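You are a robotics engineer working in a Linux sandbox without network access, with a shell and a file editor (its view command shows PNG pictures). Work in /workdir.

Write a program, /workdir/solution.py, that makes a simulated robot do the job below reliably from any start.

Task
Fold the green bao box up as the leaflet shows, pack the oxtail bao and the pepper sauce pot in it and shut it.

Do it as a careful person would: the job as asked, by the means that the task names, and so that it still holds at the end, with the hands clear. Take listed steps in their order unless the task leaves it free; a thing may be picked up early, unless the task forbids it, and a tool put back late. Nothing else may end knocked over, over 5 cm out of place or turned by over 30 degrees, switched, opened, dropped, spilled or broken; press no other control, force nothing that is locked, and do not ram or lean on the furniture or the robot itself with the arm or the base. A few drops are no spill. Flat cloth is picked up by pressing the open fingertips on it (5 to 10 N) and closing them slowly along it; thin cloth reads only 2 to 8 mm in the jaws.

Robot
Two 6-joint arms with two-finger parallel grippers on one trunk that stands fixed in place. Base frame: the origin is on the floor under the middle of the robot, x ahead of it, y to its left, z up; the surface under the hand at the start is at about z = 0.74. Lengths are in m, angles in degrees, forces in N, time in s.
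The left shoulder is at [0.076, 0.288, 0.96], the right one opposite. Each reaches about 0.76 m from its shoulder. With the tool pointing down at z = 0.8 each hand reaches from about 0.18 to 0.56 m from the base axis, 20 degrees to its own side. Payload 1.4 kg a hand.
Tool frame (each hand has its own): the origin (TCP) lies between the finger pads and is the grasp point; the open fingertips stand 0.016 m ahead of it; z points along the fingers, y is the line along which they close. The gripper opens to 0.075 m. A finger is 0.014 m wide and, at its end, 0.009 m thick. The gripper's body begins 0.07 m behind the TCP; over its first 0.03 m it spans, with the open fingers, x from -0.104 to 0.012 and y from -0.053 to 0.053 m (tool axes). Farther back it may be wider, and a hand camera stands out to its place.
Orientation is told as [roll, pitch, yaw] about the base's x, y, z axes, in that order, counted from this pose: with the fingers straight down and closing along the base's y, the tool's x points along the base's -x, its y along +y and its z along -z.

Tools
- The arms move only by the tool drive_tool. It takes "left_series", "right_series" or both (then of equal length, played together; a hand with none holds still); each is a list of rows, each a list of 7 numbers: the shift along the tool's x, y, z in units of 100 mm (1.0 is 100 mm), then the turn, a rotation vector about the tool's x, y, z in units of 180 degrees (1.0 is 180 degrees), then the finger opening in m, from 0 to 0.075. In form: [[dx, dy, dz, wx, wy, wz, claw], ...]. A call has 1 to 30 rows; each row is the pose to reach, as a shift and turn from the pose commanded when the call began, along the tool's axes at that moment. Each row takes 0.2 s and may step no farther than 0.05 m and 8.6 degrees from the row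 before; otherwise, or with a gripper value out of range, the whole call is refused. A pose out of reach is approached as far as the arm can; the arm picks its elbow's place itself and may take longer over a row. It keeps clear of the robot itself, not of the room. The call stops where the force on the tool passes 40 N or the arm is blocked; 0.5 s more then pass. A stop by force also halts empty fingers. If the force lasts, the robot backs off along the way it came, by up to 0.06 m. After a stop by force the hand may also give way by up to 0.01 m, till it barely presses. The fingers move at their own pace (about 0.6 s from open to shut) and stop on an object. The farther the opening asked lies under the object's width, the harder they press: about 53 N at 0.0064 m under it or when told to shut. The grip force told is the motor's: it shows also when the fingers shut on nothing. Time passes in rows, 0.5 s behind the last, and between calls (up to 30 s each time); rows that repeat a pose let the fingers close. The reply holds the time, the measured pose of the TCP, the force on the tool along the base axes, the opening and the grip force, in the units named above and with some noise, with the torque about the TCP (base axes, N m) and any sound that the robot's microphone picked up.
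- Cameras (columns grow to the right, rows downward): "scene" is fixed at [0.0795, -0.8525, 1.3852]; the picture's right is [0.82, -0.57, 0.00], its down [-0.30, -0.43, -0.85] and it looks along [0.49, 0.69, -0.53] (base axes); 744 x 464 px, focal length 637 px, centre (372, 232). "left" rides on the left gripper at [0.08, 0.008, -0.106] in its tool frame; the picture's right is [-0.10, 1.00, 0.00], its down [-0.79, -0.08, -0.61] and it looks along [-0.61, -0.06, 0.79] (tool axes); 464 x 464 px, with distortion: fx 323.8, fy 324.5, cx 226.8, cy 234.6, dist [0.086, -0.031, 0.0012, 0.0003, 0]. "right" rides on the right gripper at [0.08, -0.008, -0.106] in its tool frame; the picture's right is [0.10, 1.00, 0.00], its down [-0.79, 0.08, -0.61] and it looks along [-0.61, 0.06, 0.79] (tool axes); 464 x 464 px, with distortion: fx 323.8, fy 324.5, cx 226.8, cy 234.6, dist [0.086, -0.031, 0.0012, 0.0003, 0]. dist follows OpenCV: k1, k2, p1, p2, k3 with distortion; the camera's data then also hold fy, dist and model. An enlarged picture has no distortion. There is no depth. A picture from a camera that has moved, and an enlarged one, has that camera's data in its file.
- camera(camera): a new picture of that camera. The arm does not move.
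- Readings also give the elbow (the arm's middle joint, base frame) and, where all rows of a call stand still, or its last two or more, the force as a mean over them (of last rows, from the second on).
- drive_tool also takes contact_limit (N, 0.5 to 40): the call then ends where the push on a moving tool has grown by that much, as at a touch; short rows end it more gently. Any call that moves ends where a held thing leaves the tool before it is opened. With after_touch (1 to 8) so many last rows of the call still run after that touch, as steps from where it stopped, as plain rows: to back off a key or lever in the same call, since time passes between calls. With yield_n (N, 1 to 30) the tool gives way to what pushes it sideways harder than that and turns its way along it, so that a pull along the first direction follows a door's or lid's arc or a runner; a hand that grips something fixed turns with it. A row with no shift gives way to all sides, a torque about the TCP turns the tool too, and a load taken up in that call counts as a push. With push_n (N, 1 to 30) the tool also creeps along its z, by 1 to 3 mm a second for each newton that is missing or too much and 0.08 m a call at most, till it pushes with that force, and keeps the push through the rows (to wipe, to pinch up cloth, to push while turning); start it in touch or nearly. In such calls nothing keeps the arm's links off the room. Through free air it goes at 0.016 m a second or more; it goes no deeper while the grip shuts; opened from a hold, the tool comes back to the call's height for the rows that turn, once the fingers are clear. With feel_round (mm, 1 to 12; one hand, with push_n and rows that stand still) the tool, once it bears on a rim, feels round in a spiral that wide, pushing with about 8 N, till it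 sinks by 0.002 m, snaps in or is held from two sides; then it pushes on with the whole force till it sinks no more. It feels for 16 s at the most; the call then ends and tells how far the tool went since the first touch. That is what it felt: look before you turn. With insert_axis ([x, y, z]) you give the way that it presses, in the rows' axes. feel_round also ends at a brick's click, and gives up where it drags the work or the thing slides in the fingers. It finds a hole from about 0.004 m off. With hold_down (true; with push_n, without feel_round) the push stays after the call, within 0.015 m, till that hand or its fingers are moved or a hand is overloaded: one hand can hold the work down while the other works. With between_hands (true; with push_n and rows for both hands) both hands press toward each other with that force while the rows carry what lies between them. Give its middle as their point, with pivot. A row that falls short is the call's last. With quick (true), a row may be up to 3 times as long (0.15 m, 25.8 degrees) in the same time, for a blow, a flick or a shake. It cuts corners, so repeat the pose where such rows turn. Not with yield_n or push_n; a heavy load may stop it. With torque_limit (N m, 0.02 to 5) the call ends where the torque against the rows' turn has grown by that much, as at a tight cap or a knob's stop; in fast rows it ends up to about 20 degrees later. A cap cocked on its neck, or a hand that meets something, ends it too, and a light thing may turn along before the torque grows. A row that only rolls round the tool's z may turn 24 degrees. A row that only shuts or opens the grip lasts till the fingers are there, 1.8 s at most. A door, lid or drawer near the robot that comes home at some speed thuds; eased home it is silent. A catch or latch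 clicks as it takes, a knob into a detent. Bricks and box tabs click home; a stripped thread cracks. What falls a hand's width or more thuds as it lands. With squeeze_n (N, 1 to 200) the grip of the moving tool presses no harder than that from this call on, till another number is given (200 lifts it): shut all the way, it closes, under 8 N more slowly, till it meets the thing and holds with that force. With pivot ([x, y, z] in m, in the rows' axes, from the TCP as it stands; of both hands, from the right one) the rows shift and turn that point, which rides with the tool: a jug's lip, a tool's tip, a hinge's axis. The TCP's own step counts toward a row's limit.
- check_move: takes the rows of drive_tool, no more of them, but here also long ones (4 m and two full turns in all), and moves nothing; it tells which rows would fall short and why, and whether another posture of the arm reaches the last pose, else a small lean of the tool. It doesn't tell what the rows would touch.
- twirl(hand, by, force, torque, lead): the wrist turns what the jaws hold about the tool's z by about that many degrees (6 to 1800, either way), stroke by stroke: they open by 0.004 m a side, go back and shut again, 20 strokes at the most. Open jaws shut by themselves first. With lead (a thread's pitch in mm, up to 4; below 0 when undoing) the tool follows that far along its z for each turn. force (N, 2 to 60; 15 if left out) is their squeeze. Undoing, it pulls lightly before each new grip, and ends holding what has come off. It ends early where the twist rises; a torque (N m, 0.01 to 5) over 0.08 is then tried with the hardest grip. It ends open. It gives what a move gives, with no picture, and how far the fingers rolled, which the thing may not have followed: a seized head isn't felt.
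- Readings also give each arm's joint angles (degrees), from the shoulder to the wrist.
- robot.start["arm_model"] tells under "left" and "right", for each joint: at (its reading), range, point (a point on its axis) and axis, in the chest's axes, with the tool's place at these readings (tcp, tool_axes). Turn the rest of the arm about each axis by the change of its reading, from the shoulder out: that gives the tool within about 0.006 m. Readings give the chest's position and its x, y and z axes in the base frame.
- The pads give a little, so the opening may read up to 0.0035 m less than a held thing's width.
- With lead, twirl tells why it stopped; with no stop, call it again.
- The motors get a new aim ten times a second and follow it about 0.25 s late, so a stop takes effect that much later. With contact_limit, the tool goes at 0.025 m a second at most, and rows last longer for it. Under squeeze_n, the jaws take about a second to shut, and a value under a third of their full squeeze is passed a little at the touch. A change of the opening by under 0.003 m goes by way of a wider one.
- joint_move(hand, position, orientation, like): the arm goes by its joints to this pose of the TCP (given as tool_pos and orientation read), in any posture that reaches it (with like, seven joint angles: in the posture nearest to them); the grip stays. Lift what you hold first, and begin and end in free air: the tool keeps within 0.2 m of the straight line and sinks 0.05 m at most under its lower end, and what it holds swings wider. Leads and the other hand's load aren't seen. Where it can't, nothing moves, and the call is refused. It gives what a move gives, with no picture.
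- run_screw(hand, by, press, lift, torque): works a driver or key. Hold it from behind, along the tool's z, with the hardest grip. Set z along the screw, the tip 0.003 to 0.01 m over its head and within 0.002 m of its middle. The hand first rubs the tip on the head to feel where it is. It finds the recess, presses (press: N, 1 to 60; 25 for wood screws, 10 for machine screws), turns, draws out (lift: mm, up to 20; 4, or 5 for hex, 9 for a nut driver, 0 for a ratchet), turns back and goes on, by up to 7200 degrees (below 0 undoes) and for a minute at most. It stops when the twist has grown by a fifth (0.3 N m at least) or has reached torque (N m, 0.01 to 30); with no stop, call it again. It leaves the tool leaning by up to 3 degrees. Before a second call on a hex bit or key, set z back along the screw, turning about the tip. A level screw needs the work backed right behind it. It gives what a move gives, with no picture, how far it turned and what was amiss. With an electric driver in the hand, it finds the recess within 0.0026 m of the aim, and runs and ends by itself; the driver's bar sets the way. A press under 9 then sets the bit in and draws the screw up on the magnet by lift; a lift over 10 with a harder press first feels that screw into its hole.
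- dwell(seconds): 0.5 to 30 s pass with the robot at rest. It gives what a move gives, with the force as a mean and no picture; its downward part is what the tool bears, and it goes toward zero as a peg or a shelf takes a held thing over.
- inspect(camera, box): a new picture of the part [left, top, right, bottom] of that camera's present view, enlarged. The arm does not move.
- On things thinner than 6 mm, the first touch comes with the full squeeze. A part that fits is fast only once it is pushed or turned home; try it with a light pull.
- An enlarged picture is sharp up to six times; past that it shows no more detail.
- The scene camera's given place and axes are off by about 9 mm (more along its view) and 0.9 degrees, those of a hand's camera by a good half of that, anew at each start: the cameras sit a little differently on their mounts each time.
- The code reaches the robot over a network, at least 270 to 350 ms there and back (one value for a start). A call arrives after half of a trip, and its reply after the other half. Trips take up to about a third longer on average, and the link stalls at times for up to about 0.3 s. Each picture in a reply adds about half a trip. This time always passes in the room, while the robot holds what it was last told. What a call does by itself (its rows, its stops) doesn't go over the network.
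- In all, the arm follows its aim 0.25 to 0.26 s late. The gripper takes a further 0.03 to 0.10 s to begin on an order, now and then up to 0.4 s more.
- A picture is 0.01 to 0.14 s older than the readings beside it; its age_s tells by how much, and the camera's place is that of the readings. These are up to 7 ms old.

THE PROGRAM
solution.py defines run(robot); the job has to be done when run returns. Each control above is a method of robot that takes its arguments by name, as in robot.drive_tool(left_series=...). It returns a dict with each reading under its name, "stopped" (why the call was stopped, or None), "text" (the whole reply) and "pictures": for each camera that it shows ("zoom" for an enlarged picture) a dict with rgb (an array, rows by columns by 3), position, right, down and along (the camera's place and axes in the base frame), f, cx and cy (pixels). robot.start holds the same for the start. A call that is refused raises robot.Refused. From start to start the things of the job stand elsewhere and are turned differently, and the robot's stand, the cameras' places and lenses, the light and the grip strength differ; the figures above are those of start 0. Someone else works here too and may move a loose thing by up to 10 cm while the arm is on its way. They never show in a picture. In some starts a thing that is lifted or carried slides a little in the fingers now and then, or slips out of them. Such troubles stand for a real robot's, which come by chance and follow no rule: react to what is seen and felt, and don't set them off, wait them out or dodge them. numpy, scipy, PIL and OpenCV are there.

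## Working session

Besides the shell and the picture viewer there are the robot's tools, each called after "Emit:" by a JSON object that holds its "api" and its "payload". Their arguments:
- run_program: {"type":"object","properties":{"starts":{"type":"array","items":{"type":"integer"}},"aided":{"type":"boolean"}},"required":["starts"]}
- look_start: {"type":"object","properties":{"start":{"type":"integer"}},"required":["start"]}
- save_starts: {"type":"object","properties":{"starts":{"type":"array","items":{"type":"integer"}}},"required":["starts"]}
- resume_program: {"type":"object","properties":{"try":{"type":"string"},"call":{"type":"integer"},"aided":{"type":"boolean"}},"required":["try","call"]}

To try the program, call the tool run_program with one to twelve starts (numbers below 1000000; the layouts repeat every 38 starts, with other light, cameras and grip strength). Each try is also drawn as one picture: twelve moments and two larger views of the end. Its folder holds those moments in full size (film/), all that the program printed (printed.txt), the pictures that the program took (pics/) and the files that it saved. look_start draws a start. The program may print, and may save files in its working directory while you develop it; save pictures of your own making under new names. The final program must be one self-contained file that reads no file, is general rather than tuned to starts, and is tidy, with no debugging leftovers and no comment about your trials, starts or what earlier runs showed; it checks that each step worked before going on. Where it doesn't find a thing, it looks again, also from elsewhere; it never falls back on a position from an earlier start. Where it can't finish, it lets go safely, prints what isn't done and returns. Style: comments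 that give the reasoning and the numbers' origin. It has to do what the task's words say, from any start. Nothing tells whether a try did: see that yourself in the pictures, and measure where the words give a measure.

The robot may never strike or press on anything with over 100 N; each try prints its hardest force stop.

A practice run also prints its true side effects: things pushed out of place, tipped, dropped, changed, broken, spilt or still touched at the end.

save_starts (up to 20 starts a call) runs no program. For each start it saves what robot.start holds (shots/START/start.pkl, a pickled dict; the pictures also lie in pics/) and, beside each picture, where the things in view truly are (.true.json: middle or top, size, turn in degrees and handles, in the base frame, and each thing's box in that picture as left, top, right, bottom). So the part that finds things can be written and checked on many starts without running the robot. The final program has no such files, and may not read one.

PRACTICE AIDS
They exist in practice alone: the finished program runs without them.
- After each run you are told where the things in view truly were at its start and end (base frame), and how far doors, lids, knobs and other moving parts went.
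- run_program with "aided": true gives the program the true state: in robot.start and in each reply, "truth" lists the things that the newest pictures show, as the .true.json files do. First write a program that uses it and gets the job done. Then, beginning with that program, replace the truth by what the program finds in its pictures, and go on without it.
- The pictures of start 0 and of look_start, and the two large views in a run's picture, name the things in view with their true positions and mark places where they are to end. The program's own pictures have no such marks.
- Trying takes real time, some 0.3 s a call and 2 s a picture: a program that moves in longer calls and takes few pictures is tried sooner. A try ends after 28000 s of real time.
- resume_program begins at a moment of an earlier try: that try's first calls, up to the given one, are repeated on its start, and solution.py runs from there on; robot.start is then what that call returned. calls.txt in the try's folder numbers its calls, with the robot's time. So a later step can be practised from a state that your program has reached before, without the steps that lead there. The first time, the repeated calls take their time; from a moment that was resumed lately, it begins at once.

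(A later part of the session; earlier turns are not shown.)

```bash
cd /workdir; cat dev/spy.py dev/truth.py; ls runs | tail -12; ls runs/080_start3 | head -100 | tr '\n' ' '
```

```text
import pickle, time, sys, os, glob
_LOG, _SUM = open('log.txt', 'w'), open('sum.txt', 'w')
_T0 = time.time()
def _fmt(a): return ' '.join(str(np.round(x, 4).tolist() if isinstance(x, np.ndarray) else round(float(x), 3) if isinstance(x, (float, np.floating)) else x) for x in a)
def L(*a): print(_fmt(a), file=_LOG, flush=True)
def S(*a): L('==', *a); print('#%d' % _SPY[0].n, _fmt(a), file=_SUM, flush=True)
_SPY = [None]; USE_TRUTH = set(); KEEP = True
def _name(n):
    n = n.replace('green bao box', '').strip(); n = {'front wall': 'front', 'back wall': 'back'}.get(n, n)
    for a, b in ((' outer wall', ' outer'), (' inner wall', ' inner'), (' wall top', ' top'), (' lid wing', ' wing')): n = n.replace(a, b)
    return 'tuck' if 'tuck' in n else n
def _truth(r): return {_name(t['name']): t for t in r.get('truth', [])}
_REF = {'': ('centre', (0, 0)), 'front': ('pivot', (-56, 0)), 'back': ('pivot', (56, 0)), 'left outer': ('pivot', (0, 90.7)), 'right outer': ('pivot', (0, -90.7))}
def _true_box(t):
    A = np.array([p for n, (k, p) in _REF.items() if n in t]) / 1000; B = np.array([t[n][k][:2] for n, (k, p) in _REF.items() if n in t])
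    if len(A) < 3: return lying(*t['']['centre'][:2], t['']['yaw'] + 90) if '' in t else None
    a, b = A - A.mean(0), B - B.mean(0); h = np.degrees(np.arctan2((a[:, 0] * b[:, 1] - a[:, 1] * b[:, 0]).sum(), (a * b).sum()))
    return lying(*(B.mean(0) - rz(h)[:2, :2] @ A.mean(0)), h)
def short(n): return ''.join(w[0] for w in n.split()) if n not in ('lid', 'tuck', 'back', 'front') else n
def angles(f, old=None): return ' '.join('%s=%.0f' % (short(n), f[n]) for n in CREASES if n in f and abs(f[n] - (old or {}).get(n, 0)) > 1.9)
def xyh(T): return '(%.0f,%.0f,%.1f)' % (T[0, 3] * 1000, T[1, 3] * 1000, heading(T))
_STD = set(['stopped', 'stops so far', 'text', 'time', 'chest position', 'chest axes', 'truth', 'pictures'] + [s + k for s in ('left', 'right') for k in ('_tool_pos', '_orientation', '_force', '_mean force', '_wrist_torque', '_grip_width', '_finger_force', '_joint angles', '_elbow', " joints allow a turn about the tool's z of")])
def _where():
    f = sys._getframe(2); out = []
    while f:
        if f.f_code.co_name not in ('play', 'move', 'settle', 'swing', 'call', '<module>', 'run', 'attempt', 'repeat', '<lambda>', 'wrapped'): out.append('%s:%d' % (f.f_code.co_name, f.f_lineno))
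        f = f.f_back
    return out[0]
class Spy:
    def __init__(self, robot):
        self.r = robot; self.start = robot.start; self.Refused = robot.Refused; self.n = 0; self.known = {}; self.when = {}; self.rig = None
        self.step = ''; self.gauge = np.eye(4); self.shown = {}; self.tb = None; self.shown_box = np.eye(4); self.time = 0; self.spots = {}; self.take(robot.start); _SPY[0] = self
    def take(self, r):
        t = _truth(r); self.known.update(t); self.when.update({n: self.n for n in t}); self.time = r.get('time', self.time)
        b = _true_box(t)
        if b is not None: self.tb = b
        for n, th in t.items():
            if n in ('oxtail bao', 'pepper sauce pot'):
                now = np.r_[th['centre'], th['tilt'] / 1000]
                if n not in self.spots or np.abs(now - self.spots[n]).max() > 0.006: L('      ', n, th['centre'], th['yaw'], th['tilt']); self.spots[n] = now
    def folds(self): return {n: t['now'] for n, t in self.known.items() if 'now' in t and n in CREASES}
    def __getattr__(self, name):
        def call(**kw):
            r = getattr(self.r, name)(**kw); self.n += 1; self.take(r)
            extra = {k: v for k, v in r.items() if k not in _STD}
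            if name == 'check_move': L('#%d' % self.n, 'check', r['text'][:150])
            if name == 'drive_tool':
                out = []
                for a in self.rig.arms:
                    if a.side + '_series' in kw:
                        a.update(r); B = self.gauge @ self.tb if self.tb is not None else self.rig.box if self.rig.box is not None else np.eye(4)
                        out += [a.side[0].upper(), np.round(apply(inv(B) @ a.pose, [0, 0, TIP]) * 1000).astype(int), 'F', np.round(B[:3, :3].T @ r[a.side + '_force']).astype(int), 'w%.1f' % (a.width * 1000)]
                f = self.folds(); out.append(angles(f, self.shown)); self.shown.update({n: v for n, v in f.items() if abs(v - self.shown.get(n, 0)) > 1.9})
                if self.tb is not None and (np.array(gap(self.tb, self.shown_box)) > (0.0015, 0.8)).any(): out.append('box' + xyh(self.tb)); self.shown_box = self.tb
                if '' in _truth(r) and self.known['']['tilt'] > 1: out.append('TILT %d' % self.known['']['tilt'])
                L('#%d' % self.n, _where(), *out)
                if extra or r['stopped']: S('   ', _where(), r['stopped'], str(extra)[:200])
            return r
        return call
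def png(name, view): cv2.imwrite('s_%03d_%s.png' % (_SPY[0].n, name), np.clip(view.rgb, 0, 255).astype(np.uint8)[..., ::-1])
_View = View.__init__
def _init(self, picture, camera, hulls=(), play=0.005): _View(self, picture, camera, hulls, play); self.raw = (picture, hulls)
View.__init__ = _init
def packed(v):
    p = dict(v.raw[0]); p['rgb'] = cv2.imencode('.png', np.ascontiguousarray(p['rgb']))[1]
    return p, v.camera, v.raw[1], v.play
_track = track
def track(views, box, seen, expected):
    spy = _SPY[0]; aided = spy.tb is not None
    d = dict(views=[packed(v) for v in views], box=box, seen=dict(seen), expected=dict(expected), step=getattr(spy, 'step', ''))
    if aided:
        fresh = {n: t for n, t in spy.known.items() if spy.when[n] > spy.n - len(views)}; tb = _true_box(fresh)
        tb = spy.gauge @ (spy.tb if tb is None else tb); tf = {**expected, **spy.folds()}
        d.update(true_box=tb, true_folds=tf, fresh=list(fresh))
    t0 = time.process_time(); got = _track(views, box, seen, expected); t0 = time.process_time() - t0; d['got'] = got
    if KEEP: pickle.dump(d, open('see_%03d.pkl' % spy.n, 'wb'))
    if 'box' in USE_TRUTH: got = tb, tf
    note = ''
    if aided and 'box' not in USE_TRUTH:
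        e = gap(got[0], tb); bad = ' '.join('%s:%.0f' % (short(n), tf[n]) for n in CREASES if n in fresh and abs(tf[n] - got[1][n]) > 3.5)
        note = '| err %.1f %.1f' % (e[0] * 1000, e[1]) + (' TRUE ' + bad if bad else '')
    S('  see', xyh(got[0]), angles(got[1], seen), note, *(['%.0fs' % t0] if t0 > 6 else []))
    return got
_find_item = find_item
def find_item(view, item, low, high):
    spy = _SPY[0]; got = _find_item(view, item, low, high); name = 'oxtail bao' if item.name == 'bao' else 'pepper sauce pot'; true = None
    if spy.when.get(name) == spy.n: t = spy.known[name]; true = spy.gauge @ pose(rz(t['yaw']), t['centre'][:2] + [TABLE])
    if KEEP: pickle.dump(dict(view=packed(view), item=item.name, low=low, high=high, true=true, z=spy.known.get(name, {}).get('centre')), open('item_%03d.pkl' % spy.n, 'wb'))
    (S if true is None or got[1] < 0.65 or gap(true, got[0])[0] > 0.005 else L)('  item', item.name, xyh(got[0]), got[1], 'true', xyh(true) if true is not None else None)
    if 'items' in USE_TRUTH: return (true, 1.0) if true is not None else (got[0], 0.0)
    return got
_survey = survey
def survey(rig, earlier=()):
    r = _survey(rig, earlier); spy = _SPY[0]
    if spy.tb is not None: spy.gauge = rig.box @ inv(spy.tb)
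    S('survey', len(r[-1][1]), xyh(rig.box), 'true', xyh(spy.tb) if spy.tb is not None else '', 'scene fix', np.round(gap(rig.scene_fix @ rig.box, rig.box), 3))
    return r
_find_blank = find_blank
def find_blank(view, turns):
    r = _find_blank(view, turns); (S if r[1] < 0.8 else L)('   find_blank', xyh(r[0]), r[1]); return r
_ls = least_squares
def least_squares(f, x0, **kw):
    r = _ls(f, x0, **kw)
    if len(x0) > 50:
        e = r.fun[len(x0):]; L('   calib n', len(e), 'rms', np.sqrt(np.mean(e ** 2)), 'max', np.abs(e).max(), 'prior', np.abs(r.fun[:len(x0)]).max(), 'nfev', r.nfev)
        if len(e) > 100 and kw['loss'] == 'cauchy': S('   calib med', np.median(np.abs(e)) * 1.48, 'over 6:', int((np.abs(e) > 6).sum()), 'max', np.abs(e).max(), 'prior', np.abs(r.fun[:len(x0)]).max())
    return r
_fit_camera = fit_camera
def fit_camera(view, box):
    c = view.camera; n = _fit_camera(view, box); L('   fit_camera', n, np.round(gap(c, view.camera), 3)); return n
def checkpoint(rig):
    spy = _SPY[0]
    pickle.dump(dict(arms=[a.__dict__ for a in rig.arms], rig={k: getattr(rig, k) for k in ('scene_fix', 'scene_play', 'box', 'place', 'folds', 'seen')}, n=spy.n, time=spy.time, gauge=spy.gauge, known=spy.known, stage=spy.stage, items=[i.place for i in spy.items]), open('state_%03d.pkl' % spy.n, 'wb'))
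_attempt = attempt
def attempt(rig, step, *arguments):
    spy = _SPY[0]; checkpoint(rig); spy.step = step.__name__ + ' ' + ' '.join(a.side for a in arguments if hasattr(a, 'side')); S(spy.step, 't=%.0f real=%.0f' % (spy.time, time.time() - _T0))
    _attempt(rig, step, *arguments)
_retreat = retreat
def retreat(rig, tries=3):
    S('  RETREAT', repr(sys.exc_info()[1])[:120]); _retreat(rig, tries)
_repeat = repeat; MAX_TRIES = 9
def repeat(rig, what, done, step, *arguments, tries=4): _repeat(rig, what, done, step, *arguments, tries=min(tries, MAX_TRIES))
def begin(robot):
    spy = Spy(robot)
    if robot.start.get('time', 0) > 0:
        folder = '/workdir/runs/' + open('/workdir/dev/resume.txt').read().split()[0]
        d = min((pickle.load(open(f, 'rb')) for f in glob.glob(folder + '/state_*.pkl')), key=lambda d: abs(d['time'] - robot.start['time']))
        spy.start = pickle.load(open(folder + '/start.pkl', 'rb')); rig = Rig(spy); spy.n = d['n']; spy.gauge = d['gauge']; spy.known = {**d['known'], **spy.known}; spy.when = dict.fromkeys(spy.known, 0)
        rig.__dict__.update(d['rig']); spy.items = things_to_pack(rig); spy.stage = d['stage']
        for i, p in zip(spy.items, d['items']): i.place = p
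        for a, own in zip(rig.arms, d['arms']):
            a.__dict__.update(own); old = a.read; a.update(robot.start)
            if gap(old, a.read)[0] > 0.004: a.command = a.read @ inv(old) @ a.command; a.lost = True
        spy.rig = rig; S('resumed', d['n'], d['time'], robot.start['time']); see(rig)
    else:
        spy.rig = rig = Rig(spy); spy.items = things_to_pack(rig); spy.stage = 0
    pickle.dump({k: v for k, v in spy.start.items()}, open('start.pkl', 'wb'))
    return spy, rig
LAST_STAGE = 99
def run(robot):
    spy, rig = begin(robot)
    try:
        for spy.stage in range(spy.stage, min(len(STAGES), LAST_STAGE + 1)):
            checkpoint(rig); S('STAGE', STAGES[spy.stage][0]); STAGES[spy.stage][1](rig, spy.items)
        S('DONE', 't=%.0f real=%.0f cpu=%.0f' % (spy.time, time.time() - _T0, time.process_time()))
    except (Failure, robot.Refused) as e:
        S('FAILED', repr(e), 't=%.0f real=%.0f' % (spy.time, time.time() - _T0))
        try: retreat(rig)
        except Failure as e: S('retreat failed', e)
    except Exception:
        import traceback; S('CRASH', ' | '.join('%s:%d' % (f.name, f.lineno) for f in traceback.extract_tb(sys.exc_info()[2])), repr(sys.exc_info()[1]))
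USE_TRUTH.update(['box','items'])
077_start13
077_start2
077_start8
078_start11
078_start17
078_start2
078_start7
079_start2
080_start14
080_start16
080_start3
080_start5
calls.txt film film.png item_041.pkl item_044.pkl item_047.pkl item_055.pkl item_057.pkl item_060.pkl item_063.pkl item_071.pkl item_431.pkl item_434.pkl item_443.pkl item_448.pkl item_451.pkl item_454.pkl item_464.pkl item_481.pkl item_484.pkl item_494.pkl log.txt pics printed.txt see_075.pkl see_084.pkl see_094.pkl see_104.pkl see_150.pkl see_164.pkl see_185.pkl see_198.pkl see_209.pkl see_218.pkl see_233.pkl see_244.pkl see_251.pkl see_263.pkl see_271.pkl see_280.pkl see_286.pkl see_293.pkl see_305.pkl see_314.pkl see_320.pkl see_326.pkl see_338.pkl see_348.pkl see_356.pkl see_371.pkl see_381.pkl see_387.pkl see_399.pkl see_409.pkl see_413.pkl see_428.pkl see_447.pkl see_468.pkl see_478.pkl see_498.pkl see_505.pkl see_514.pkl see_519.pkl see_529.pkl see_535.pkl see_544.pkl see_549.pkl see_565.pkl see_573.pkl see_581.pkl see_589.pkl see_596.pkl see_603.pkl see_609.pkl see_616.pkl see_623.pkl solution.py start.pkl state_000.pkl state_075.pkl state_084.pkl state_094.pkl state_147.pkl state_150.pkl state_164.pkl state_185.pkl state_198.pkl state_209.pkl state_218.pkl state_233.pkl state_244.pkl state_286.pkl state_320.pkl state_371.pkl state_381.pkl state_428.pkl state_468.pkl state_498.pkl state_519.pkl state_529.pkl 
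```

```bash
cd /workdir; for s in 3 5; do echo "=== $s"; awk '/fold_side/{f=1} f' runs/080_start$s/log.txt | awk '/STAGE pack|RETREAT/{c++} c<1' | cut -c1-170 | head -130; done
```

```text
=== 3
== fold_side left t=649 real=972
#321 fold_side:1242 R [-6, -90, 80] F [-1, -1, 0] w59.6 
#322 fold_side:1243 R [14, -87, 17] F [0, 0, 1] w13.6 
#323 fold_side:1244 R [7, -89, 1] F [0, 1, 15] w13.7 
==   see (420,3,4.4)  
#327 hook:983 L [3, 239, 92] F [0, -1, 0] w0.0 
#328 hook:985 L [3, 238, 8] F [0, 0, 1] w0.0 
#329 hook:986 L [3, 239, 0] F [0, -1, 6] w0.0 
#330 hook:987 L [2, 232, 0] F [-1, 5, 3] w0.0 
#331 hook:988 L [2, 231, 14] F [0, 3, 0] w0.0 lo=3 lt=3 li=2
#332 hook:994 L [2, 180, 67] F [-1, 1, 2] w0.0 lo=-0 lt=20 li=59
#333 hook:995 L [2, 235, 65] F [1, -1, -2] w0.0 lt=5 li=26
#334 raise_side:1186 L [9, 248, 87] F [-1, 0, 0] w0.0 
#335 home:643 L [-13, 218, 171] F [-1, 0, 0] w75.0 
==   see (420,3,4.2) lt=5 li=26 
#339 raise_side:1194 L [-5, 227, 48] F [-1, -1, 1] w24.2 
#340 raise_side:1195 L [-9, 191, 22] F [1, -1, 1] w24.2 
#341 raise_side:1196 L [-8, 190, 22] F [-1, 1, 1] w1.4 lt=7 li=28
#342 raise_side:1198 L [0, 98, 110] F [-1, 3, 2] w1.4 lo=72 li=25 box(417,14,8.0)
#343 raise_side:1199 L [0, 140, 96] F [2, -3, 0] w1.4 lo=48 li=30 box(420,15,6.0)
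#344 raise_side:1200 L [-2, 141, 141] F [-1, 0, -1] w30.4 lo=34 li=27
#345 home:643 L [-16, 218, 169] F [0, 0, 0] w74.9 
==   see (421,4,4.0) lo=34 lt=7 
#349 erect_back:1213 L [149, 173, 44] F [-4, -2, 2] w0.1 
#350 erect_back:1214 L [66, 87, 99] F [2, 1, -1] w0.1 back=89 li=23 lw=6
#351 erect_back:1215 R [7, -88, 1] F [-2, -1, 10] w1.1 rfe=90 rbe=90
#352 erect_back:1217 L [96, 185, 86] F [-4, -3, 2] w0.1 lw=0
#353 home:643 L [-13, 220, 168] F [0, 0, 0] w75.0 
==   see (420,3,4.2) back=90 li=23 rfe=90 rbe=90 
#357 roll_side:1226 L [8, 188, 34] F [0, 0, 1] w0.0 
#358 roll_side:1227 L [14, 71, 36] F [-2, 1, 1] w39.6 lbe=89 lo=88 lt=22 li=118
#359 roll_side:1228 L [13, 74, 30] F [-2, 3, 2] w39.6 li=126
#360 roll_side:1229 L [13, 78, 29] F [0, 0, 1] w23.7 lo=90 li=136
#361 roll_side:1230 L [34, 79, 19] F [-1, -2, 1] w23.8 lt=25
#362 roll_side:1231 L [34, 87, 17] F [0, -1, 1] w6.1 lt=54 li=126
#363 roll_side:1232 L [31, 90, 9] F [-4, 0, 26] w6.2 lt=88 li=92
==     roll_side:1232 None {'heard': 'click, click'}
#364 roll_side:1233 L [36, 87, 24] F [1, 0, 0] w30.2 
#365 roll_side:1235 L [-31, 88, 121] F [1, -1, -2] w49.7 
#366 home:643 L [-17, 220, 169] F [-1, 0, 0] w74.6 
#367 leave_ears:1174 R [-31, -89, 121] F [1, 1, -1] w50.2 rfe=88 rbe=85 box(420,14,5.9)
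#368 home:643 R [-46, -219, 169] F [-1, 0, 1] w74.8 
==   see (421,2,3.9) lbe=90 lo=90 lt=87 li=92 rfe=88 rbe=85 
== slide  t=761 real=1154
#372 grip_front:931 R [-62, -63, 78] F [-2, 0, 0] w34.8 
#373 grip_front:932 R [-58, -35, 43] F [0, 0, 1] w34.8 
#374 grip_front:933 R [-62, -35, 43] F [0, -1, 1] w1.3  box(425,14,6.1)
#375 grip_front:935 R [-62, -35, 43] F [2, 0, 5] w1.3 
#376 slide:953 R [-63, -35, 44] F [1, 0, 0] w1.3  box(412,11,1.6)
#377 release_front:939 R [-71, -89, 115] F [1, 0, -1] w35.4 
#378 home:643 R [-21, -221, 168] F [-1, 0, 0] w75.1 
==   see (412,-0,-0.1)  
== fold_side right t=776 real=1172
#382 fold_side:1242 L [-4, 87, 81] F [0, -1, 0] w59.9 
#383 fold_side:1243 L [11, 89, 15] F [0, 0, 1] w14.2 
#384 fold_side:1244 L [10, 90, 5] F [-2, 0, 17] w14.1 
==   see (412,-0,-0.3)  
#388 hook:983 R [6, -238, 91] F [2, 1, 0] w0.0 
#389 hook:985 R [4, -239, 8] F [-1, 1, 0] w0.0 
#390 hook:986 R [2, -240, -2] F [1, 1, 5] w0.0 
#391 hook:987 R [2, -234, -2] F [-2, -5, 2] w0.0 
#392 hook:988 R [2, -235, 14] F [0, -3, 0] w0.0 ro=3 rt=4 ri=4
#393 hook:994 R [2, -191, 68] F [0, -6, 3] w0.0 ro=-3 rt=22 ri=50 TILT 2
#394 hook:995 R [1, -236, 66] F [2, 1, 0] w0.0 ro=0 rt=6 ri=21
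#395 raise_side:1186 R [6, -249, 86] F [3, 0, 0] w0.0 
#396 home:643 R [-21, -220, 171] F [0, 0, 0] w75.1 
==   see (413,0,-0.1) rt=6 ri=21 
#400 raise_side:1194 R [-10, -230, 41] F [-1, 0, 1] w24.0 
#401 raise_side:1195 R [-9, -192, 20] F [-2, 1, 2] w24.0 
#402 raise_side:1196 R [-9, -193, 18] F [-1, 0, 1] w1.4 ro=3
#403 raise_side:1198 R [3, -95, 109] F [1, -2, 1] w1.5 rbe=89 ro=77 rt=8 box(409,11,-0.4)
#404 raise_side:1199 R [4, -138, 99] F [2, 1, 0] w1.5 ro=55 box(414,8,2.6)
#405 raise_side:1200 R [-4, -146, 141] F [-1, -1, -2] w30.1 
#406 home:643 R [-26, -217, 169] F [0, 0, -1] w74.8 
==   see (415,-3,0.5) rbe=87 ro=55 rt=8 
#410 fold_side:1254 L [10, 88, 5] F [-5, 2, 18] w5.8 
==   see (415,-3,0.5)  
#414 roll_side:1226 R [9, -186, 35] F [0, 0, 1] w0.0 rbe=85 ro=36
#415 roll_side:1227 R [14, -71, 37] F [0, 0, 1] w40.0 rbe=89 ro=89 rt=86 ri=52
#416 roll_side:1228 R [13, -76, 30] F [-3, -2, 2] w40.1 rt=93
#417 roll_side:1229 R [12, -78, 30] F [1, 0, 1] w24.1 rt=99 ri=59
#418 roll_side:1230 R [33, -83, 17] F [0, 1, 1] w24.1 ri=67
#419 roll_side:1231 R [34, -83, 17] F [-1, 1, 2] w19.2 rt=94 ri=72
#420 roll_side:1232 R [27, -85, 3] F [-2, 2, 21] w19.2 rt=90 ri=78
#421 roll_side:1233 R [35, -89, 23] F [-1, -1, -1] w29.8 rt=73 ri=105
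#422 roll_side:1235 R [-32, -89, 120] F [1, 1, 0] w49.5 
#423 home:643 R [-28, -217, 170] F [0, 0, 0] w74.8  box(416,8,2.8)
#424 leave_ears:1174 L [-32, 87, 121] F [0, 1, -2] w49.4 lt=86 box(417,10,3.1)
#425 home:643 L [-25, 222, 169] F [-1, 0, -1] w75.3 
==   see (418,-1,0.8) rbe=90 ro=90 rt=73 ri=105 
=== 5
== fold_side left t=575 real=876
#291 fold_side:1242 R [-6, -87, 80] F [-1, -2, 2] w59.4 
#292 fold_side:1243 R [13, -87, 16] F [0, 0, 0] w13.9 
#293 fold_side:1244 R [9, -87, 3] F [-2, 0, 15] w13.9 
==   see (414,9,4.5)  
#297 hook:983 L [6, 239, 92] F [-4, 1, 0] w0.0 
#298 hook:985 L [5, 239, 9] F [0, 0, 1] w0.0 
#299 hook:986 L [2, 240, -1] F [-2, 0, 4] w0.0 
#300 hook:987 L [2, 233, -1] F [-2, 6, 5] w0.0 
#301 hook:988 L [2, 232, 15] F [0, 2, -1] w0.0 lo=3 lt=4 li=4
#302 hook:994 L [2, 181, 66] F [-3, 2, 2] w0.0 lo=-0 lt=28 li=50
#303 hook:995 L [5, 235, 67] F [1, -1, 0] w0.0 lt=9 li=21
#304 raise_side:1186 L [10, 249, 87] F [2, -1, 0] w0.0 
#305 home:643 L [-7, 211, 172] F [0, 0, 0] w74.5 
==   see (415,9,4.4) lt=9 li=21 
#309 raise_side:1194 L [-6, 229, 46] F [-2, -1, 0] w23.9 
#310 raise_side:1195 L [-8, 192, 22] F [2, 2, 0] w23.9 
#311 raise_side:1196 L [-9, 192, 20] F [0, 1, 0] w1.3 lt=11 li=23
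#312 raise_side:1198 L [0, 101, 109] F [0, 3, 2] w1.3 lo=71 lt=13 box(412,11,7.3)
#313 raise_side:1199 L [0, 141, 96] F [2, -1, 0] w1.3 lo=49 box(416,14,4.7)
#314 raise_side:1200 L [-2, 142, 142] F [-1, -1, -2] w30.3 lo=33
#315 home:643 L [-9, 210, 169] F [-1, 0, -1] w74.9 
==   see (416,11,4.0) lo=33 lt=12 
#319 erect_back:1213 L [129, 176, 69] F [-2, -1, 2] w0.0 
#320 erect_back:1214 L [61, 87, 100] F [2, 1, -1] w0.0 back=91 lw=7
#321 erect_back:1215 R [8, -88, 3] F [-3, -1, 16] w1.3 lw=2 rfe=90 box(415,14,6.0)
#322 erect_back:1217 L [101, 184, 87] F [-6, -3, 1] w0.0 
#323 home:643 L [-6, 210, 169] F [0, 0, 0] w75.0 
==   see (414,12,5.1) back=91 rfe=90 
#327 roll_side:1226 L [7, 188, 35] F [0, 0, 0] w0.0 
#328 roll_side:1227 L [10, 76, 54] F [-1, 1, 5] w40.1 lfe=96 lbe=89 lo=86 lt=27 li=95 lw=0 box(427,-2,2.3)
#329 roll_side:1228 L [9, 79, 44] F [1, -1, 2] w39.8 lfe=89 lt=36 li=99
#330 roll_side:1229 L [-3, 90, 29] F [1, -1, 1] w23.6 lo=90 lt=54 li=114
#331 roll_side:1230 L [16, 97, 16] F [-1, -1, 1] w23.6 li=125
#332 roll_side:1231 L [17, 89, 16] F [-1, -3, 0] w7.2  box(426,2,2.5)
#333 roll_side:1232 L [13, 93, 6] F [-1, -2, 21] w6.8 lt=76 li=105
#334 roll_side:1233 L [19, 97, 23] F [-1, 0, -1] w30.0 lt=65 li=110
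#335 roll_side:1235 L [-44, 97, 121] F [1, 1, -1] w50.1 lfe=87 lt=39 li=73
#336 home:643 L [-26, 222, 168] F [0, 0, 0] w75.2 
#337 leave_ears:1174 R [-34, -81, 119] F [2, 1, 0] w49.5 back=86 rfe=88 box(424,6,1.7)
#338 home:643 R [-38, -223, 170] F [-1, 0, 0] w74.9 lbe=87 lo=50
==   see (424,4,1.0) back=86 lo=50 lt=39 li=73 lw=0 rfe=88 
== slide  t=688 real=1056
#342 grip_front:931 R [-63, -62, 76] F [-1, -1, 0] w34.7 
#343 grip_front:932 R [-60, -34, 43] F [-1, 0, 0] w34.7 
#344 grip_front:933 R [-61, -34, 43] F [0, 0, 2] w1.3  box(426,6,1.7)
#345 grip_front:935 R [-62, -34, 43] F [1, 1, 1] w1.3 
#346 slide:953 R [-62, -33, 44] F [2, 0, 1] w1.3 front=83 box(414,3,1.1)
#347 release_front:939 R [-73, -89, 116] F [0, 2, -1] w35.4 
#348 home:643 R [-27, -219, 171] F [-1, -1, 0] w74.9 
==   see (412,1,0.7)  
== fold_side left t=704 real=1077
#352 fold_side:1242 R [-4, -88, 79] F [-1, -1, 0] w59.9 
#353 fold_side:1243 R [11, -90, 15] F [1, 0, 0] w14.0 
#354 fold_side:1244 R [9, -88, 4] F [-1, -1, 16] w14.0 
==   see (412,1,0.5)  
#358 erect_back:1213 L [118, 174, 77] F [-2, -1, 0] w0.0 
#359 erect_back:1214 L [60, 88, 99] F [2, 0, 0] w0.0 back=92 lw=6
#360 erect_back:1215 R [8, -87, 4] F [-2, -1, 15] w0.9 rfe=90
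#361 erect_back:1217 L [96, 186, 88] F [-3, -2, 1] w0.0 lw=2
#362 home:643 L [-20, 220, 169] F [0, 0, 0] w75.2 
==   see (412,1,0.8) back=92 lw=2 rfe=90 
#366 roll_side:1226 L [9, 187, 35] F [0, 0, 0] w0.1 
#367 roll_side:1227 L [39, 66, 72] F [-1, 1, 10] w40.7 lid=-2 lfe=105 lo=59 lt=50 li=64 lw=-2 box(415,2,0.3)
#368 roll_side:1228 L [42, 66, 71] F [-1, 2, 11] w40.7 lid=-7
#369 roll_side:1229 L [43, 66, 72] F [-2, 2, 10] w24.4 lt=45 li=69
#370 roll_side:1230 L [57, 69, 71] F [-10, 1, 16] w24.4 lid=-33 lt=43 li=71 lw=-6 box(417,2,-0.9)
#371 roll_side:1231 L [57, 72, 70] F [-7, 1, 14] w0.0 lfe=116 lo=65 box(419,1,-1.2)
#372 roll_side:1232 L [53, 75, 59] F [-14, 3, 32] w0.0 lid=-29
#373 roll_side:1233 L [58, 63, 73] F [-2, -1, 8] w30.2 back=90 lfe=107 lo=60 box(422,1,-1.6)
#374 roll_side:1235 L [-40, 87, 123] F [0, 0, -1] w49.6 lfe=87 lo=50 box(420,1,-0.6)
#375 home:643 L [-33, 220, 169] F [0, 0, 0] w74.5 lid=-14
#376 leave_ears:1174 R [-35, -85, 123] F [0, 0, -1] w50.2 back=82 rfe=88
#377 home:643 R [-25, -220, 170] F [0, 0, 0] w74.9 
==   see (419,-1,-1.2) back=82 lid=-14 lt=42 lw=-4 rfe=88 
== FAILED Failure('the left side wall is not locked') t=771 real=1184
```

```bash
cd /workdir; for s in 14 16; do echo "=== $s"; awk '/fold_side/{f=1} f' runs/080_start$s/log.txt | cut -c1-190 | grep -v "hook:\|fold_side:124" | head -85; done; grep -n "stopped\|Stopped" runs/080_start14/calls.txt | head
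```

```text
=== 14
== fold_side left t=570 real=850
==   see (406,6,3.9)  
#296 raise_side:1186 L [10, 248, 87] F [3, 0, -1] w0.2 
#297 home:643 L [-1, 215, 172] F [1, 1, -1] w74.7 
==   see (406,6,3.9) lt=5 li=26 
#301 raise_side:1194 L [-9, 226, 45] F [-1, -1, 1] w24.0 
#302 raise_side:1195 L [-9, 191, 22] F [0, 1, 1] w24.0 
#303 raise_side:1196 L [-8, 191, 21] F [1, 1, 0] w1.4 lt=7
#304 raise_side:1198 L [2, 97, 109] F [1, 2, 1] w1.4 lo=75 li=22 box(411,12,7.0)
#305 raise_side:1199 L [2, 137, 98] F [2, -3, 0] w1.4 lo=53 li=25 box(414,14,4.7)
#306 raise_side:1200 L [-5, 141, 143] F [0, 0, -2] w30.6 lo=36
#307 home:643 L [-4, 214, 170] F [-1, 0, 0] w75.1 
==   see (407,7,3.5) lo=36 lt=8 
#311 erect_back:1213 L [126, 172, 73] F [-2, -1, 1] w0.1 
#312 erect_back:1214 L [62, 86, 101] F [2, 1, 0] w0.1 back=91 lw=4
#313 erect_back:1215 R [6, -89, 2] F [-2, -1, 16] w1.0 rbe=91
#314 erect_back:1217 L [98, 185, 88] F [-5, -2, 2] w0.1 lw=1
#315 home:643 L [-1, 214, 169] F [0, 1, -1] w74.7 
==   see (406,7,3.9) back=91 lw=1 rbe=91 
#319 roll_side:1226 L [9, 188, 33] F [0, 1, 1] w0.2 
#320 roll_side:1227 L [-3, 118, 57] F [-11, 9, 21] w38.6 lfe=96 lbe=112 lo=91 lt=34 li=47 lw=-5 box(428,-5,1.2)
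#321 roll_side:1228 L [-3, 119, 57] F [-11, 9, 22] w38.7 lt=41
#322 roll_side:1229 L [-2, 111, 56] F [-11, 8, 20] w22.8 lt=48 li=40
#323 roll_side:1230 L [6, 118, 56] F [-15, 5, 23] w22.8 lfe=93 lbe=100 lt=66 li=32 box(439,-12,-5.1)
#324 roll_side:1231 L [13, 107, 56] F [-9, 3, 16] w0.0 lfe=90 lbe=90 lt=74 li=28
#325 roll_side:1232 L [15, 106, 64] F [0, 1, 3] w0.0 lt=51 box(445,-13,-5.1)
==     roll_side:1232 stopped in row 15 (left hand): the force on the tool passed its limit at 40 N (the readings are from after the stop); the commanded pose is now the measured one {'stopp
==   RETREAT Stopped('stopped in row 15 (left hand): the force on the tool passed its limit at 40 N (the readings are from after the 
#326 retreat:655 L [-40, 100, 116] F [0, 2, 0] w15.1 lo=61 lt=42 box(441,-12,-4.3)
#327 retreat:655 R [-49, -109, 178] F [-1, -2, -2] w15.9 lo=48 rbe=87 box(506,-6,-14.1)
#328 home:643 L [-168, 199, 160] F [-1, -1, -1] w74.9 R [-44, -231, 201] F [0, 0, 0] w74.8 
#329 home:643 L [-166, 199, 168] F [-2, 0, 0] w74.9 
==   RETREAT Stopped('a pose was out of reach')
#330 retreat:655 R [-69, -286, 292] F [-1, 1, 0] w74.8 
#331 home:643 R [-46, -233, 203] F [0, -2, -2] w74.8 
==   RETREAT Stopped('a pose was out of reach')
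#332 retreat:655 R [-71, -287, 293] F [0, 1, -1] w74.8 back=79
#333 home:643 R [-48, -232, 201] F [0, 0, -1] w74.8 
== FAILED Stopped('a pose was out of reach') t=690 real=1026
==   RETREAT Stopped('a pose was out of reach')
#334 retreat:655 R [-72, -286, 292] F [0, 0, 0] w74.8 
#335 home:643 R [-45, -229, 201] F [0, 0, 0] w74.8 
==   RETREAT Stopped('a pose was out of reach')
#336 retreat:655 R [-71, -283, 291] F [0, 1, 0] w74.8 
#337 home:643 R [-47, -232, 201] F [-1, -1, 0] w74.8 
==   RETREAT Stopped('a pose was out of reach')
#338 retreat:655 R [-73, -287, 290] F [-1, 1, -1] w74.8 
#339 home:643 R [-48, -230, 199] F [-1, 0, 0] w74.8 
== retreat failed a pose was out of reach
=== 16
== fold_side left t=579 real=877
==   see (416,9,4.1)  
#300 raise_side:1186 L [9, 248, 86] F [3, 0, 0] w0.0 
#301 home:643 L [-10, 212, 172] F [0, -1, -1] w75.0 
==   see (416,9,4.0) lt=3 li=29 
#305 raise_side:1194 L [-6, 225, 49] F [-1, -2, 0] w24.3 
#306 raise_side:1195 L [-7, 190, 22] F [1, 1, -1] w24.3 
#307 raise_side:1196 L [-7, 190, 21] F [1, 0, -1] w1.1 lt=6 li=32
#308 raise_side:1198 L [2, 97, 108] F [1, 2, 2] w1.2 lo=76 li=23 box(415,10,6.6)
#309 raise_side:1199 L [3, 136, 98] F [3, -3, 0] w1.2 lo=53 li=29 box(419,12,4.1)
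#310 raise_side:1200 L [-3, 140, 143] F [0, 1, -2] w30.4 lo=36
#311 home:643 L [-14, 211, 169] F [-1, -1, 0] w75.0 
==   see (417,10,3.5) lo=36 lt=6 
#315 erect_back:1213 L [128, 173, 70] F [-1, -1, 1] w0.0 
#316 erect_back:1214 L [62, 87, 100] F [1, 0, 0] w0.0 back=91 lw=3
#317 erect_back:1215 R [10, -88, 3] F [-3, -1, 15] w1.2 lw=5 rfe=91
#318 erect_back:1217 L [91, 186, 86] F [-3, -2, 1] w0.0 lw=1
#319 home:643 L [-18, 212, 167] F [0, -1, -1] w74.9 
==   see (418,10,3.1) back=91 lw=1 rfe=91 rbe=91 
#323 roll_side:1226 L [7, 186, 36] F [0, 0, 1] w0.0 
#324 roll_side:1227 L [13, 72, 36] F [0, 2, 2] w40.1 lo=89 lt=15 li=123 lw=-3 box(420,12,3.4)
#325 roll_side:1228 L [12, 75, 30] F [0, 0, 0] w40.0 li=130
#326 roll_side:1229 L [11, 79, 29] F [0, 2, 1] w23.9 lbe=90 lt=18 li=139
#327 roll_side:1230 L [31, 82, 18] F [-1, -1, 1] w23.8 lt=25 li=136
#328 roll_side:1231 L [32, 90, 16] F [-2, 0, 2] w6.0 lfe=90 lt=54 li=125
#329 roll_side:1232 L [28, 93, 5] F [-1, 1, 23] w6.4 lt=80 li=101
#330 roll_side:1233 L [35, 89, 22] F [0, -1, 0] w30.5 lt=64 li=103
#331 roll_side:1235 L [-30, 86, 123] F [1, 0, -2] w50.2 lfe=87 lo=51 lt=39 li=73
#332 home:643 L [-19, 212, 169] F [-1, 0, -1] w74.9 
#333 leave_ears:1174 R [-30, -88, 122] F [0, 1, 0] w49.6 back=85 rfe=88
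#334 home:643 R [-39, -227, 168] F [-1, 0, 0] w74.6 lbe=88
==   see (419,11,2.7) back=85 lo=50 lt=39 li=73 lw=-3 rfe=88 
== fold_side left t=695 real=1064
==   see (420,11,2.5)  
#344 erect_back:1213 L [117, 174, 76] F [-2, 0, 0] w0.0 
#345 erect_back:1214 L [61, 87, 100] F [2, 1, -1] w0.0 back=92 lw=4 box(422,13,2.9)
#346 erect_back:1215 R [9, -89, 3] F [-2, -3, 15] w1.0 rfe=91
#347 erect_back:1217 L [96, 184, 87] F [-6, -3, 1] w0.0 lw=1
#348 home:643 L [-20, 210, 168] F [1, 0, 0] w74.8 
==   see (419,11,2.6) back=92 lw=1 rfe=90 
#352 roll_side:1226 L [7, 189, 35] F [4, 2, -1] w0.0 
#353 roll_side:1227 L [39, 70, 72] F [-1, 2, 10] w40.2 lid=-4 lfe=98 lo=56 lt=49 li=66 lw=-5 box(424,11,1.6)
#354 roll_side:1228 L [40, 71, 71] F [-2, 5, 12] w40.2 lid=-7
#355 roll_side:1229 L [42, 70, 72] F [-1, 2, 12] w24.3 lt=44 li=71
#356 roll_side:1230 L [55, 73, 70] F [-10, 2, 18] w24.1 lid=-33 lbe=91 lt=42 li=73 rbe=91 box(427,11,0.6)
#357 roll_side:1231 L [56, 73, 71] F [-10, 2, 16] w22.1 lfe=102 lbe=96 lo=58
#358 roll_side:1232 L [56, 73, 76] F [-3, 0, 3] w17.9 back=90 lid=-24 lbe=89 box(431,10,0.4)
==     roll_side:1232 stopped in row 19 (left hand): the force on the tool passed its limit at 40 N (the readings are from after the stop); the commanded pose is now the measured one {'stopp
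==   RETREAT Stopped('stopped in row 19 (left hand): the force on the tool passed its limit at 40 N (the readings are from after the 
#359 retreat:655 L [3, 74, 119] F [2, -4, -1] w33.0 lfe=82 lo=48 box(429,11,1.0)
#360 retreat:655 R [-36, -91, 180] F [0, 0, -1] w16.3 front=84 back=79 lid=-13 lfe=88 lo=50 rfe=88 box(468,23,-3.7)
#361 home:643 L [-92, 194, 161] F [0, -1, 0] w75.2 R [-50, -236, 200] F [0, 0, 0] w75.0 
#362 home:643 L [-91, 194, 170] F [1, 0, 0] w75.2 
==   RETREAT Stopped('a pose was out of reach')
#363 retreat:655 R [-73, -272, 294] F [1, 0, 0] w75.0 
#364 home:643 R [-52, -237, 200] F [0, -1, 1] w75.0 
==   RETREAT Stopped('a pose was out of reach')
#365 retreat:655 R [-74, -274, 293] F [0, 0, -1] w75.0 
#366 home:643 R [-51, -236, 200] F [-2, 0, 0] w75.0 
== FAILED Stopped('a pose was out of reach') t=769 real=1165
==   RETREAT Stopped('a pose was out of reach')
#367 retreat:655 R [-75, -272, 295] F [0, 0, -1] w75.0 
#368 home:643 R [-50, -236, 200] F [0, 0, 0] w75.0 
==   RETREAT Stopped('a pose was out of reach')
#369 retreat:655 R [-74, -272, 294] F [1, 0, 1] w75.0 
#370 home:643 R [-54, -235, 198] F [0, 0, 0] w75.0 
==   RETREAT Stopped('a pose was out of reach')
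#371 retreat:655 R [-77, -270, 290] F [-1, 0, -1] w75.0 
#372 home:643 R [-52, -237, 199] F [-2, -1, -1] w75.0 
== retreat failed a pose was out of reach
```

```bash
cd /workdir; awk '/STAGE pack/{f=1} f' runs/080_start3/log.txt | cut -c1-200 | head -150
```

```text
== STAGE pack the bao and the pot
#429 check every row is in reach
#430 pick_up:1326 L [-8, 503, 129] F [-1, -1, -1] w75.3 
==   item bao (395,502,176.0) 0.59 true (399,497,-0.0)
#432 check every row is in reach
#433 pick_up:1326 L [-13, 498, 74] F [0, 0, 1] w75.3 
==   item bao (394,501,176.0) 0.884 true (399,497,-0.0)
#435 pick_up:1332 L [-13, 499, 9] F [0, 0, 0] w75.3 
#436 pick_up:1333 L [-13, 497, 7] F [2, 0, 0] w52.7 
       oxtail bao [0.38, 0.506, 0.779] 2.0 0
#437 pick_up:1336 L [-13, 497, 26] F [3, 3, -2] w52.7 
       oxtail bao [0.405, 0.241, 0.761] -78.0 0
#438 pack:1386 L [-4, 206, 39] F [-3, 0, 0] w19.9 
==     pack:1386 stopped in row 14 (left hand): the held thing left the tool; the commanded pose is now the measured one {'stopped in row 14 (left hand)': 'the held thing left the tool; the commanded 
==   RETREAT Stopped('stopped in row 14 (left hand): the held thing left the tool; the commanded pose is now the measured one')
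#439 retreat:655 L [-6, 224, 122] F [0, -1, -1] w35.1 
#440 home:643 L [-24, 221, 168] F [-1, 0, 0] w74.8 
#441 home:643 L [-24, 221, 170] F [0, 0, 0] w74.8 
#442 is_packed:1371 L [-1, 31, 144] F [-1, 1, 0] w74.8 
==   item bao (424,51,4.0) 0.722 true (415,231,-80.0)
#444 home:643 L [-24, 223, 168] F [1, -1, 0] w74.8 
==   see (418,-1,0.8)  
  item bao (417,229,100.0) 0.958 true (415,231,-80.0)
#449 check every row is in reach
#450 pick_up:1326 L [0, 232, 128] F [-3, 1, -1] w74.8 
==   item bao (352,230,0.0) 0.627 true (415,231,-80.0)
#452 check every row is in reach
#453 pick_up:1326 L [-1, 232, 73] F [0, 0, 0] w74.8 
==   item bao (352,234,80.0) 0.579 true (415,231,-80.0)
#455 pick_up:1332 L [0, 231, 9] F [-1, 0, 0] w74.8 
#456 pick_up:1333 L [1, 233, 8] F [0, 0, 2] w52.4 
       oxtail bao [0.404, 0.242, 0.779] -78.0 1
#457 pick_up:1336 L [0, 232, 26] F [0, 0, -2] w52.4 
       oxtail bao [0.393, 0.208, 0.849] -87.0 1
#458 pack:1386 L [-13, 200, 96] F [-2, -1, -2] w52.4 
       oxtail bao [0.413, 0.041, 0.845] -87.0 1
#459 pack:1388 L [-2, 32, 95] F [-2, 1, 0] w52.4 
       oxtail bao [0.415, 0.041, 0.773] -87.0 0
#460 put_down:1344 L [-11, 32, 23] F [0, 1, 6] w52.4 lid=-5 box(429,9,4.1)
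==     put_down:1344 None {'the left forearm leant on something, up to 4 N': ''}
       oxtail bao [0.414, 0.041, 0.763] -87.0 1
#461 put_down:1345 L [-8, 32, 23] F [1, 1, 6] w63.5 front=83
#462 put_down:1346 L [-7, 34, 111] F [-4, 2, 0] w63.8 lid=-1 box(426,9,5.1)
#463 is_packed:1371 L [-9, 32, 145] F [-1, 1, 0] w75.1 
==   item bao (421,27,88.0) 0.978 true (414,30,-88.0)
#465 home:643 L [-25, 225, 170] F [1, 0, 0] w75.1 
==   see (427,-2,3.0)  
== slide  t=936 real=1369
#469 grip_front:931 R [-65, -64, 78] F [-1, -1, 1] w34.8 
#470 grip_front:932 R [-60, -35, 42] F [-1, -2, 1] w34.8 
#471 grip_front:933 R [-63, -35, 42] F [0, 0, 1] w1.8  box(430,9,4.7)
#472 grip_front:935 R [-63, -35, 42] F [0, 0, 0] w1.8 
       oxtail bao [0.4, 0.041, 0.764] -89.0 1
#473 slide:953 R [-64, -34, 43] F [3, 0, 0] w1.8  box(412,8,1.6)
#474 release_front:939 R [-74, -89, 114] F [1, 0, -1] w35.6  box(411,10,1.4)
#475 home:643 R [-19, -220, 169] F [-2, 0, -1] w75.2 
==   see (411,-1,-0.5)  
#479 check every row is in reach
#480 pick_up:1326 R [-39, -398, 129] F [0, 0, 0] w75.2 
==   item sauce pot (378,-410,0.0) 0.971 true (377,-402,-151.0)
#482 check every row is in reach
#483 pick_up:1326 R [-34, -401, 74] F [1, 1, 0] w75.2 
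==   item sauce pot (378,-409,0.0) 0.971 true (377,-402,-151.0)
#485 pick_up:1332 R [-32, -401, 9] F [-1, 0, 0] w75.2 
#486 pick_up:1333 R [-34, -402, 7] F [-3, 1, -1] w49.3 
       pepper sauce pot [0.392, -0.393, 0.776] -149.0 0
#487 pick_up:1336 R [-30, -402, 27] F [-1, 0, -1] w49.0 
       pepper sauce pot [0.404, -0.195, 0.845] -150.0 1
#488 pack:1386 R [-12, -200, 97] F [-3, -2, -2] w49.0 
       pepper sauce pot [0.413, -0.041, 0.844] -150.0 1
#489 pack:1388 R [0, -44, 96] F [-1, -1, 0] w49.0 
       pepper sauce pot [0.415, -0.042, 0.761] -150.0 1
#490 put_down:1344 R [-3, -45, 12] F [0, 0, 0] w49.0 lid=-8 ri=94 box(413,9,3.1) TILT 2
==     put_down:1344 None {'the right forearm leant on something, up to 5 N': ''}
       pepper sauce pot [0.411, -0.028, 0.758] -146.0 0
#491 put_down:1345 R [-8, -36, 12] F [0, -1, 1] w60.2 back=84 lid=-4 rt=70 ri=77 box(418,2,6.1)
#492 put_down:1346 R [-8, -38, 110] F [0, 0, -1] w60.2 lid=-2
#493 is_packed:1371 R [-8, -36, 147] F [-1, -2, 0] w75.0 
  item sauce pot (410,-36,0.0) 0.972 true (409,-39,-149.0)
#495 home:643 R [-44, -208, 168] F [0, 0, 0] w75.0 
==   see (419,-9,3.7) back=84 rt=70 ri=77 
== STAGE fold the lid's wings and tuck
== fold_lid_flaps left t=981 real=1427
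#499 fold_lid_flaps:1437 R [84, -90, 220] F [2, -1, 1] w39.7 
#500 fold_lid_flaps:1439 R [83, -44, 203] F [3, -1, -1] w39.7 
#501 fold_lid_flaps:1440 R [80, -45, 201] F [2, -1, 0] w1.0 
       oxtail bao [0.416, 0.041, 0.764] -85.0 1
       pepper sauce pot [0.424, -0.024, 0.759] -146.0 1
#502 fold_lid_flaps:1444 R [46, -46, 199] F [-1, 0, 1] w1.0 lid=5 tuck=40 box(433,6,5.8)
==   see (433,-6,3.7) lid=5 tuck=40 
#506 fold_wing:1420 L [91, 171, 127] F [-2, -1, 0] w0.1 
#507 fold_wing:1422 L [89, 120, 125] F [5, 2, -1] w0.1 
#508 fold_wing:1424 L [61, 83, 116] F [2, 1, -1] w55.5 lid=2 tuck=42 lw=91 box(430,4,5.2)
#509 fold_wing:1424 L [62, 57, 116] F [-2, 1, 0] w10.5 lw=163 box(432,2,5.0)
#510 fold_wing:1425 L [63, 154, 116] F [-2, -1, 0] w51.4 lw=88
#511 home:643 L [-33, 232, 170] F [1, 1, 0] w75.3 
==   see (433,-9,2.5) lw=88 
#515 fold_lid_flaps:1455 R [40, -134, 209] F [-1, 1, -1] w45.1 
#516 home:643 R [-51, -208, 169] F [-1, -1, 0] w74.8 
==   see (432,-9,2.7)  
== slide  t=1020 real=1490
#520 grip_front:931 R [-65, -63, 75] F [0, 1, -1] w35.1 
#521 grip_front:932 R [-59, -35, 42] F [0, -1, 2] w35.1 
#522 grip_front:933 R [-63, -34, 42] F [2, 0, 1] w1.4 ri=75 box(436,3,4.9)
#523 grip_front:935 R [-62, -35, 42] F [-3, 0, 1] w1.4 
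       oxtail bao [0.399, 0.047, 0.764] -88.0 1
       pepper sauce pot [0.403, -0.018, 0.759] -151.0 1
#524 slide:953 R [-64, -33, 43] F [2, 0, 1] w1.4  box(413,7,1.9)
#525 release_front:939 R [-74, -85, 114] F [1, 1, -1] w35.6 lid=0
#526 home:643 R [-20, -217, 171] F [-1, 0, 0] w75.3 
==   see (413,-4,-0.5)  
== fold_lid_flaps right t=1036 real=1524
#530 fold_lid_flaps:1437 L [49, 92, 208] F [0, 1, 0] w39.6 
#531 fold_lid_flaps:1439 L [58, 43, 196] F [0, 0, 1] w39.6 
#532 fold_lid_flaps:1440 L [59, 44, 196] F [1, -1, 0] w1.0 tuck=39
==   see (414,-3,-0.8)  
#536 fold_wing:1420 R [94, -171, 124] F [-2, 0, -1] w0.0 
#537 fold_wing:1422 R [91, -122, 122] F [-5, 1, 0] w0.0 
#538 fold_wing:1424 R [66, -82, 118] F [1, -1, -1] w55.6 rw=98 box(411,8,0.8)
#539 fold_wing:1424 R [62, -55, 121] F [-1, -2, 0] w10.7 lid=2 rt=68 rw=166 box(415,10,1.5)
#540 fold_wing:1425 R [65, -152, 119] F [-4, 2, 1] w51.2 rw=90
#541 home:643 R [-25, -220, 169] F [1, 0, 0] w74.9 
==   see (416,-1,-0.4) rw=90 
#545 fold_lid_flaps:1455 L [47, 135, 209] F [0, -1, -2] w44.9 
#546 home:643 L [-29, 221, 169] F [0, 0, 0] w74.4 
==   see (416,-1,-0.8)  
== STAGE shut the lid
== shut_lid  t=1070 real=1605
       oxtail bao [0.405, 0.058, 0.763] -82.0 0
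       pepper sauce pot [0.416, -0.006, 0.758] -145.0 0
#550 shut_lid:1485 R [69, -14, 235] F [-2, -1, 0] w58.1 lid=-0 tuck=45 box(423,18,7.7)
       oxtail bao [0.417, 0.057, 0.763] -74.0 0
       pepper sauce pot [0.437, -0.005, 0.758] -137.0 0
#551 shut_lid:1488 R [49, -19, 208] F [1, 0, 2] w58.1 tuck=76 box(440,20,15.7)
#552 shut_lid:1488 R [37, -15, 185] F [1, 0, 1] w48.9 lid=3 tuck=94
#553 shut_lid:1488 R [15, -9, 174] F [1, -1, 3] w29.2 lid=12 tuck=98
#554 shut_lid:1488 R [-9, -7, 155] F [-1, -3, 4] w29.2 lid=28 tuck=114 box(443,23,16.3)
       oxtail bao [0.431, 0.07, 0.763] -69.0 0
       pepper sauce pot [0.456, 0.01, 0.758] -132.0 0
#555 shut_lid:1488 R [-56, -3, 118] F [1, 1, 2] w31.4 lid=58 tuck=83 rw=110 box(458,35,20.7)
#556 shut_lid:1488 R [-66, 0, 102] F [-1, 0, 1] w36.3 lid=65 tuck=76 rw=113 box(460,35,21.4)
#557 shut_lid:1488 R [-76, 3, 89] F [-1, 0, 2] w39.3 lid=68 box(462,35,22.7)
#558 shut_lid:1488 R [-80, 4, 79] F [-1, 0, 1] w39.3 lid=72 rw=117
       oxtail bao [0.437, 0.069, 0.763] -64.0 0
       pepper sauce pot [0.466, 0.011, 0.758] -128.0 0
#559 shut_lid:1489 R [-101, 28, 70] F [-2, 0, 1] w70.0 lid=65 tuck=81 box(468,36,26.2)
#560 shut_lid:1490 R [-127, 24, 60] F [-2, 0, 1] w70.0 lid=57 rt=66 rw=110
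#561 shut_lid:1492 R [-104, 27, 142] F [1, 1, -2] w70.0 lid=35 tuck=61 rw=92
#562 home:643 R [-173, -191, 169] F [0, 0, 0] w74.9 
==   see (471,24,24.1) lid=35 tuck=61 rt=65 
```

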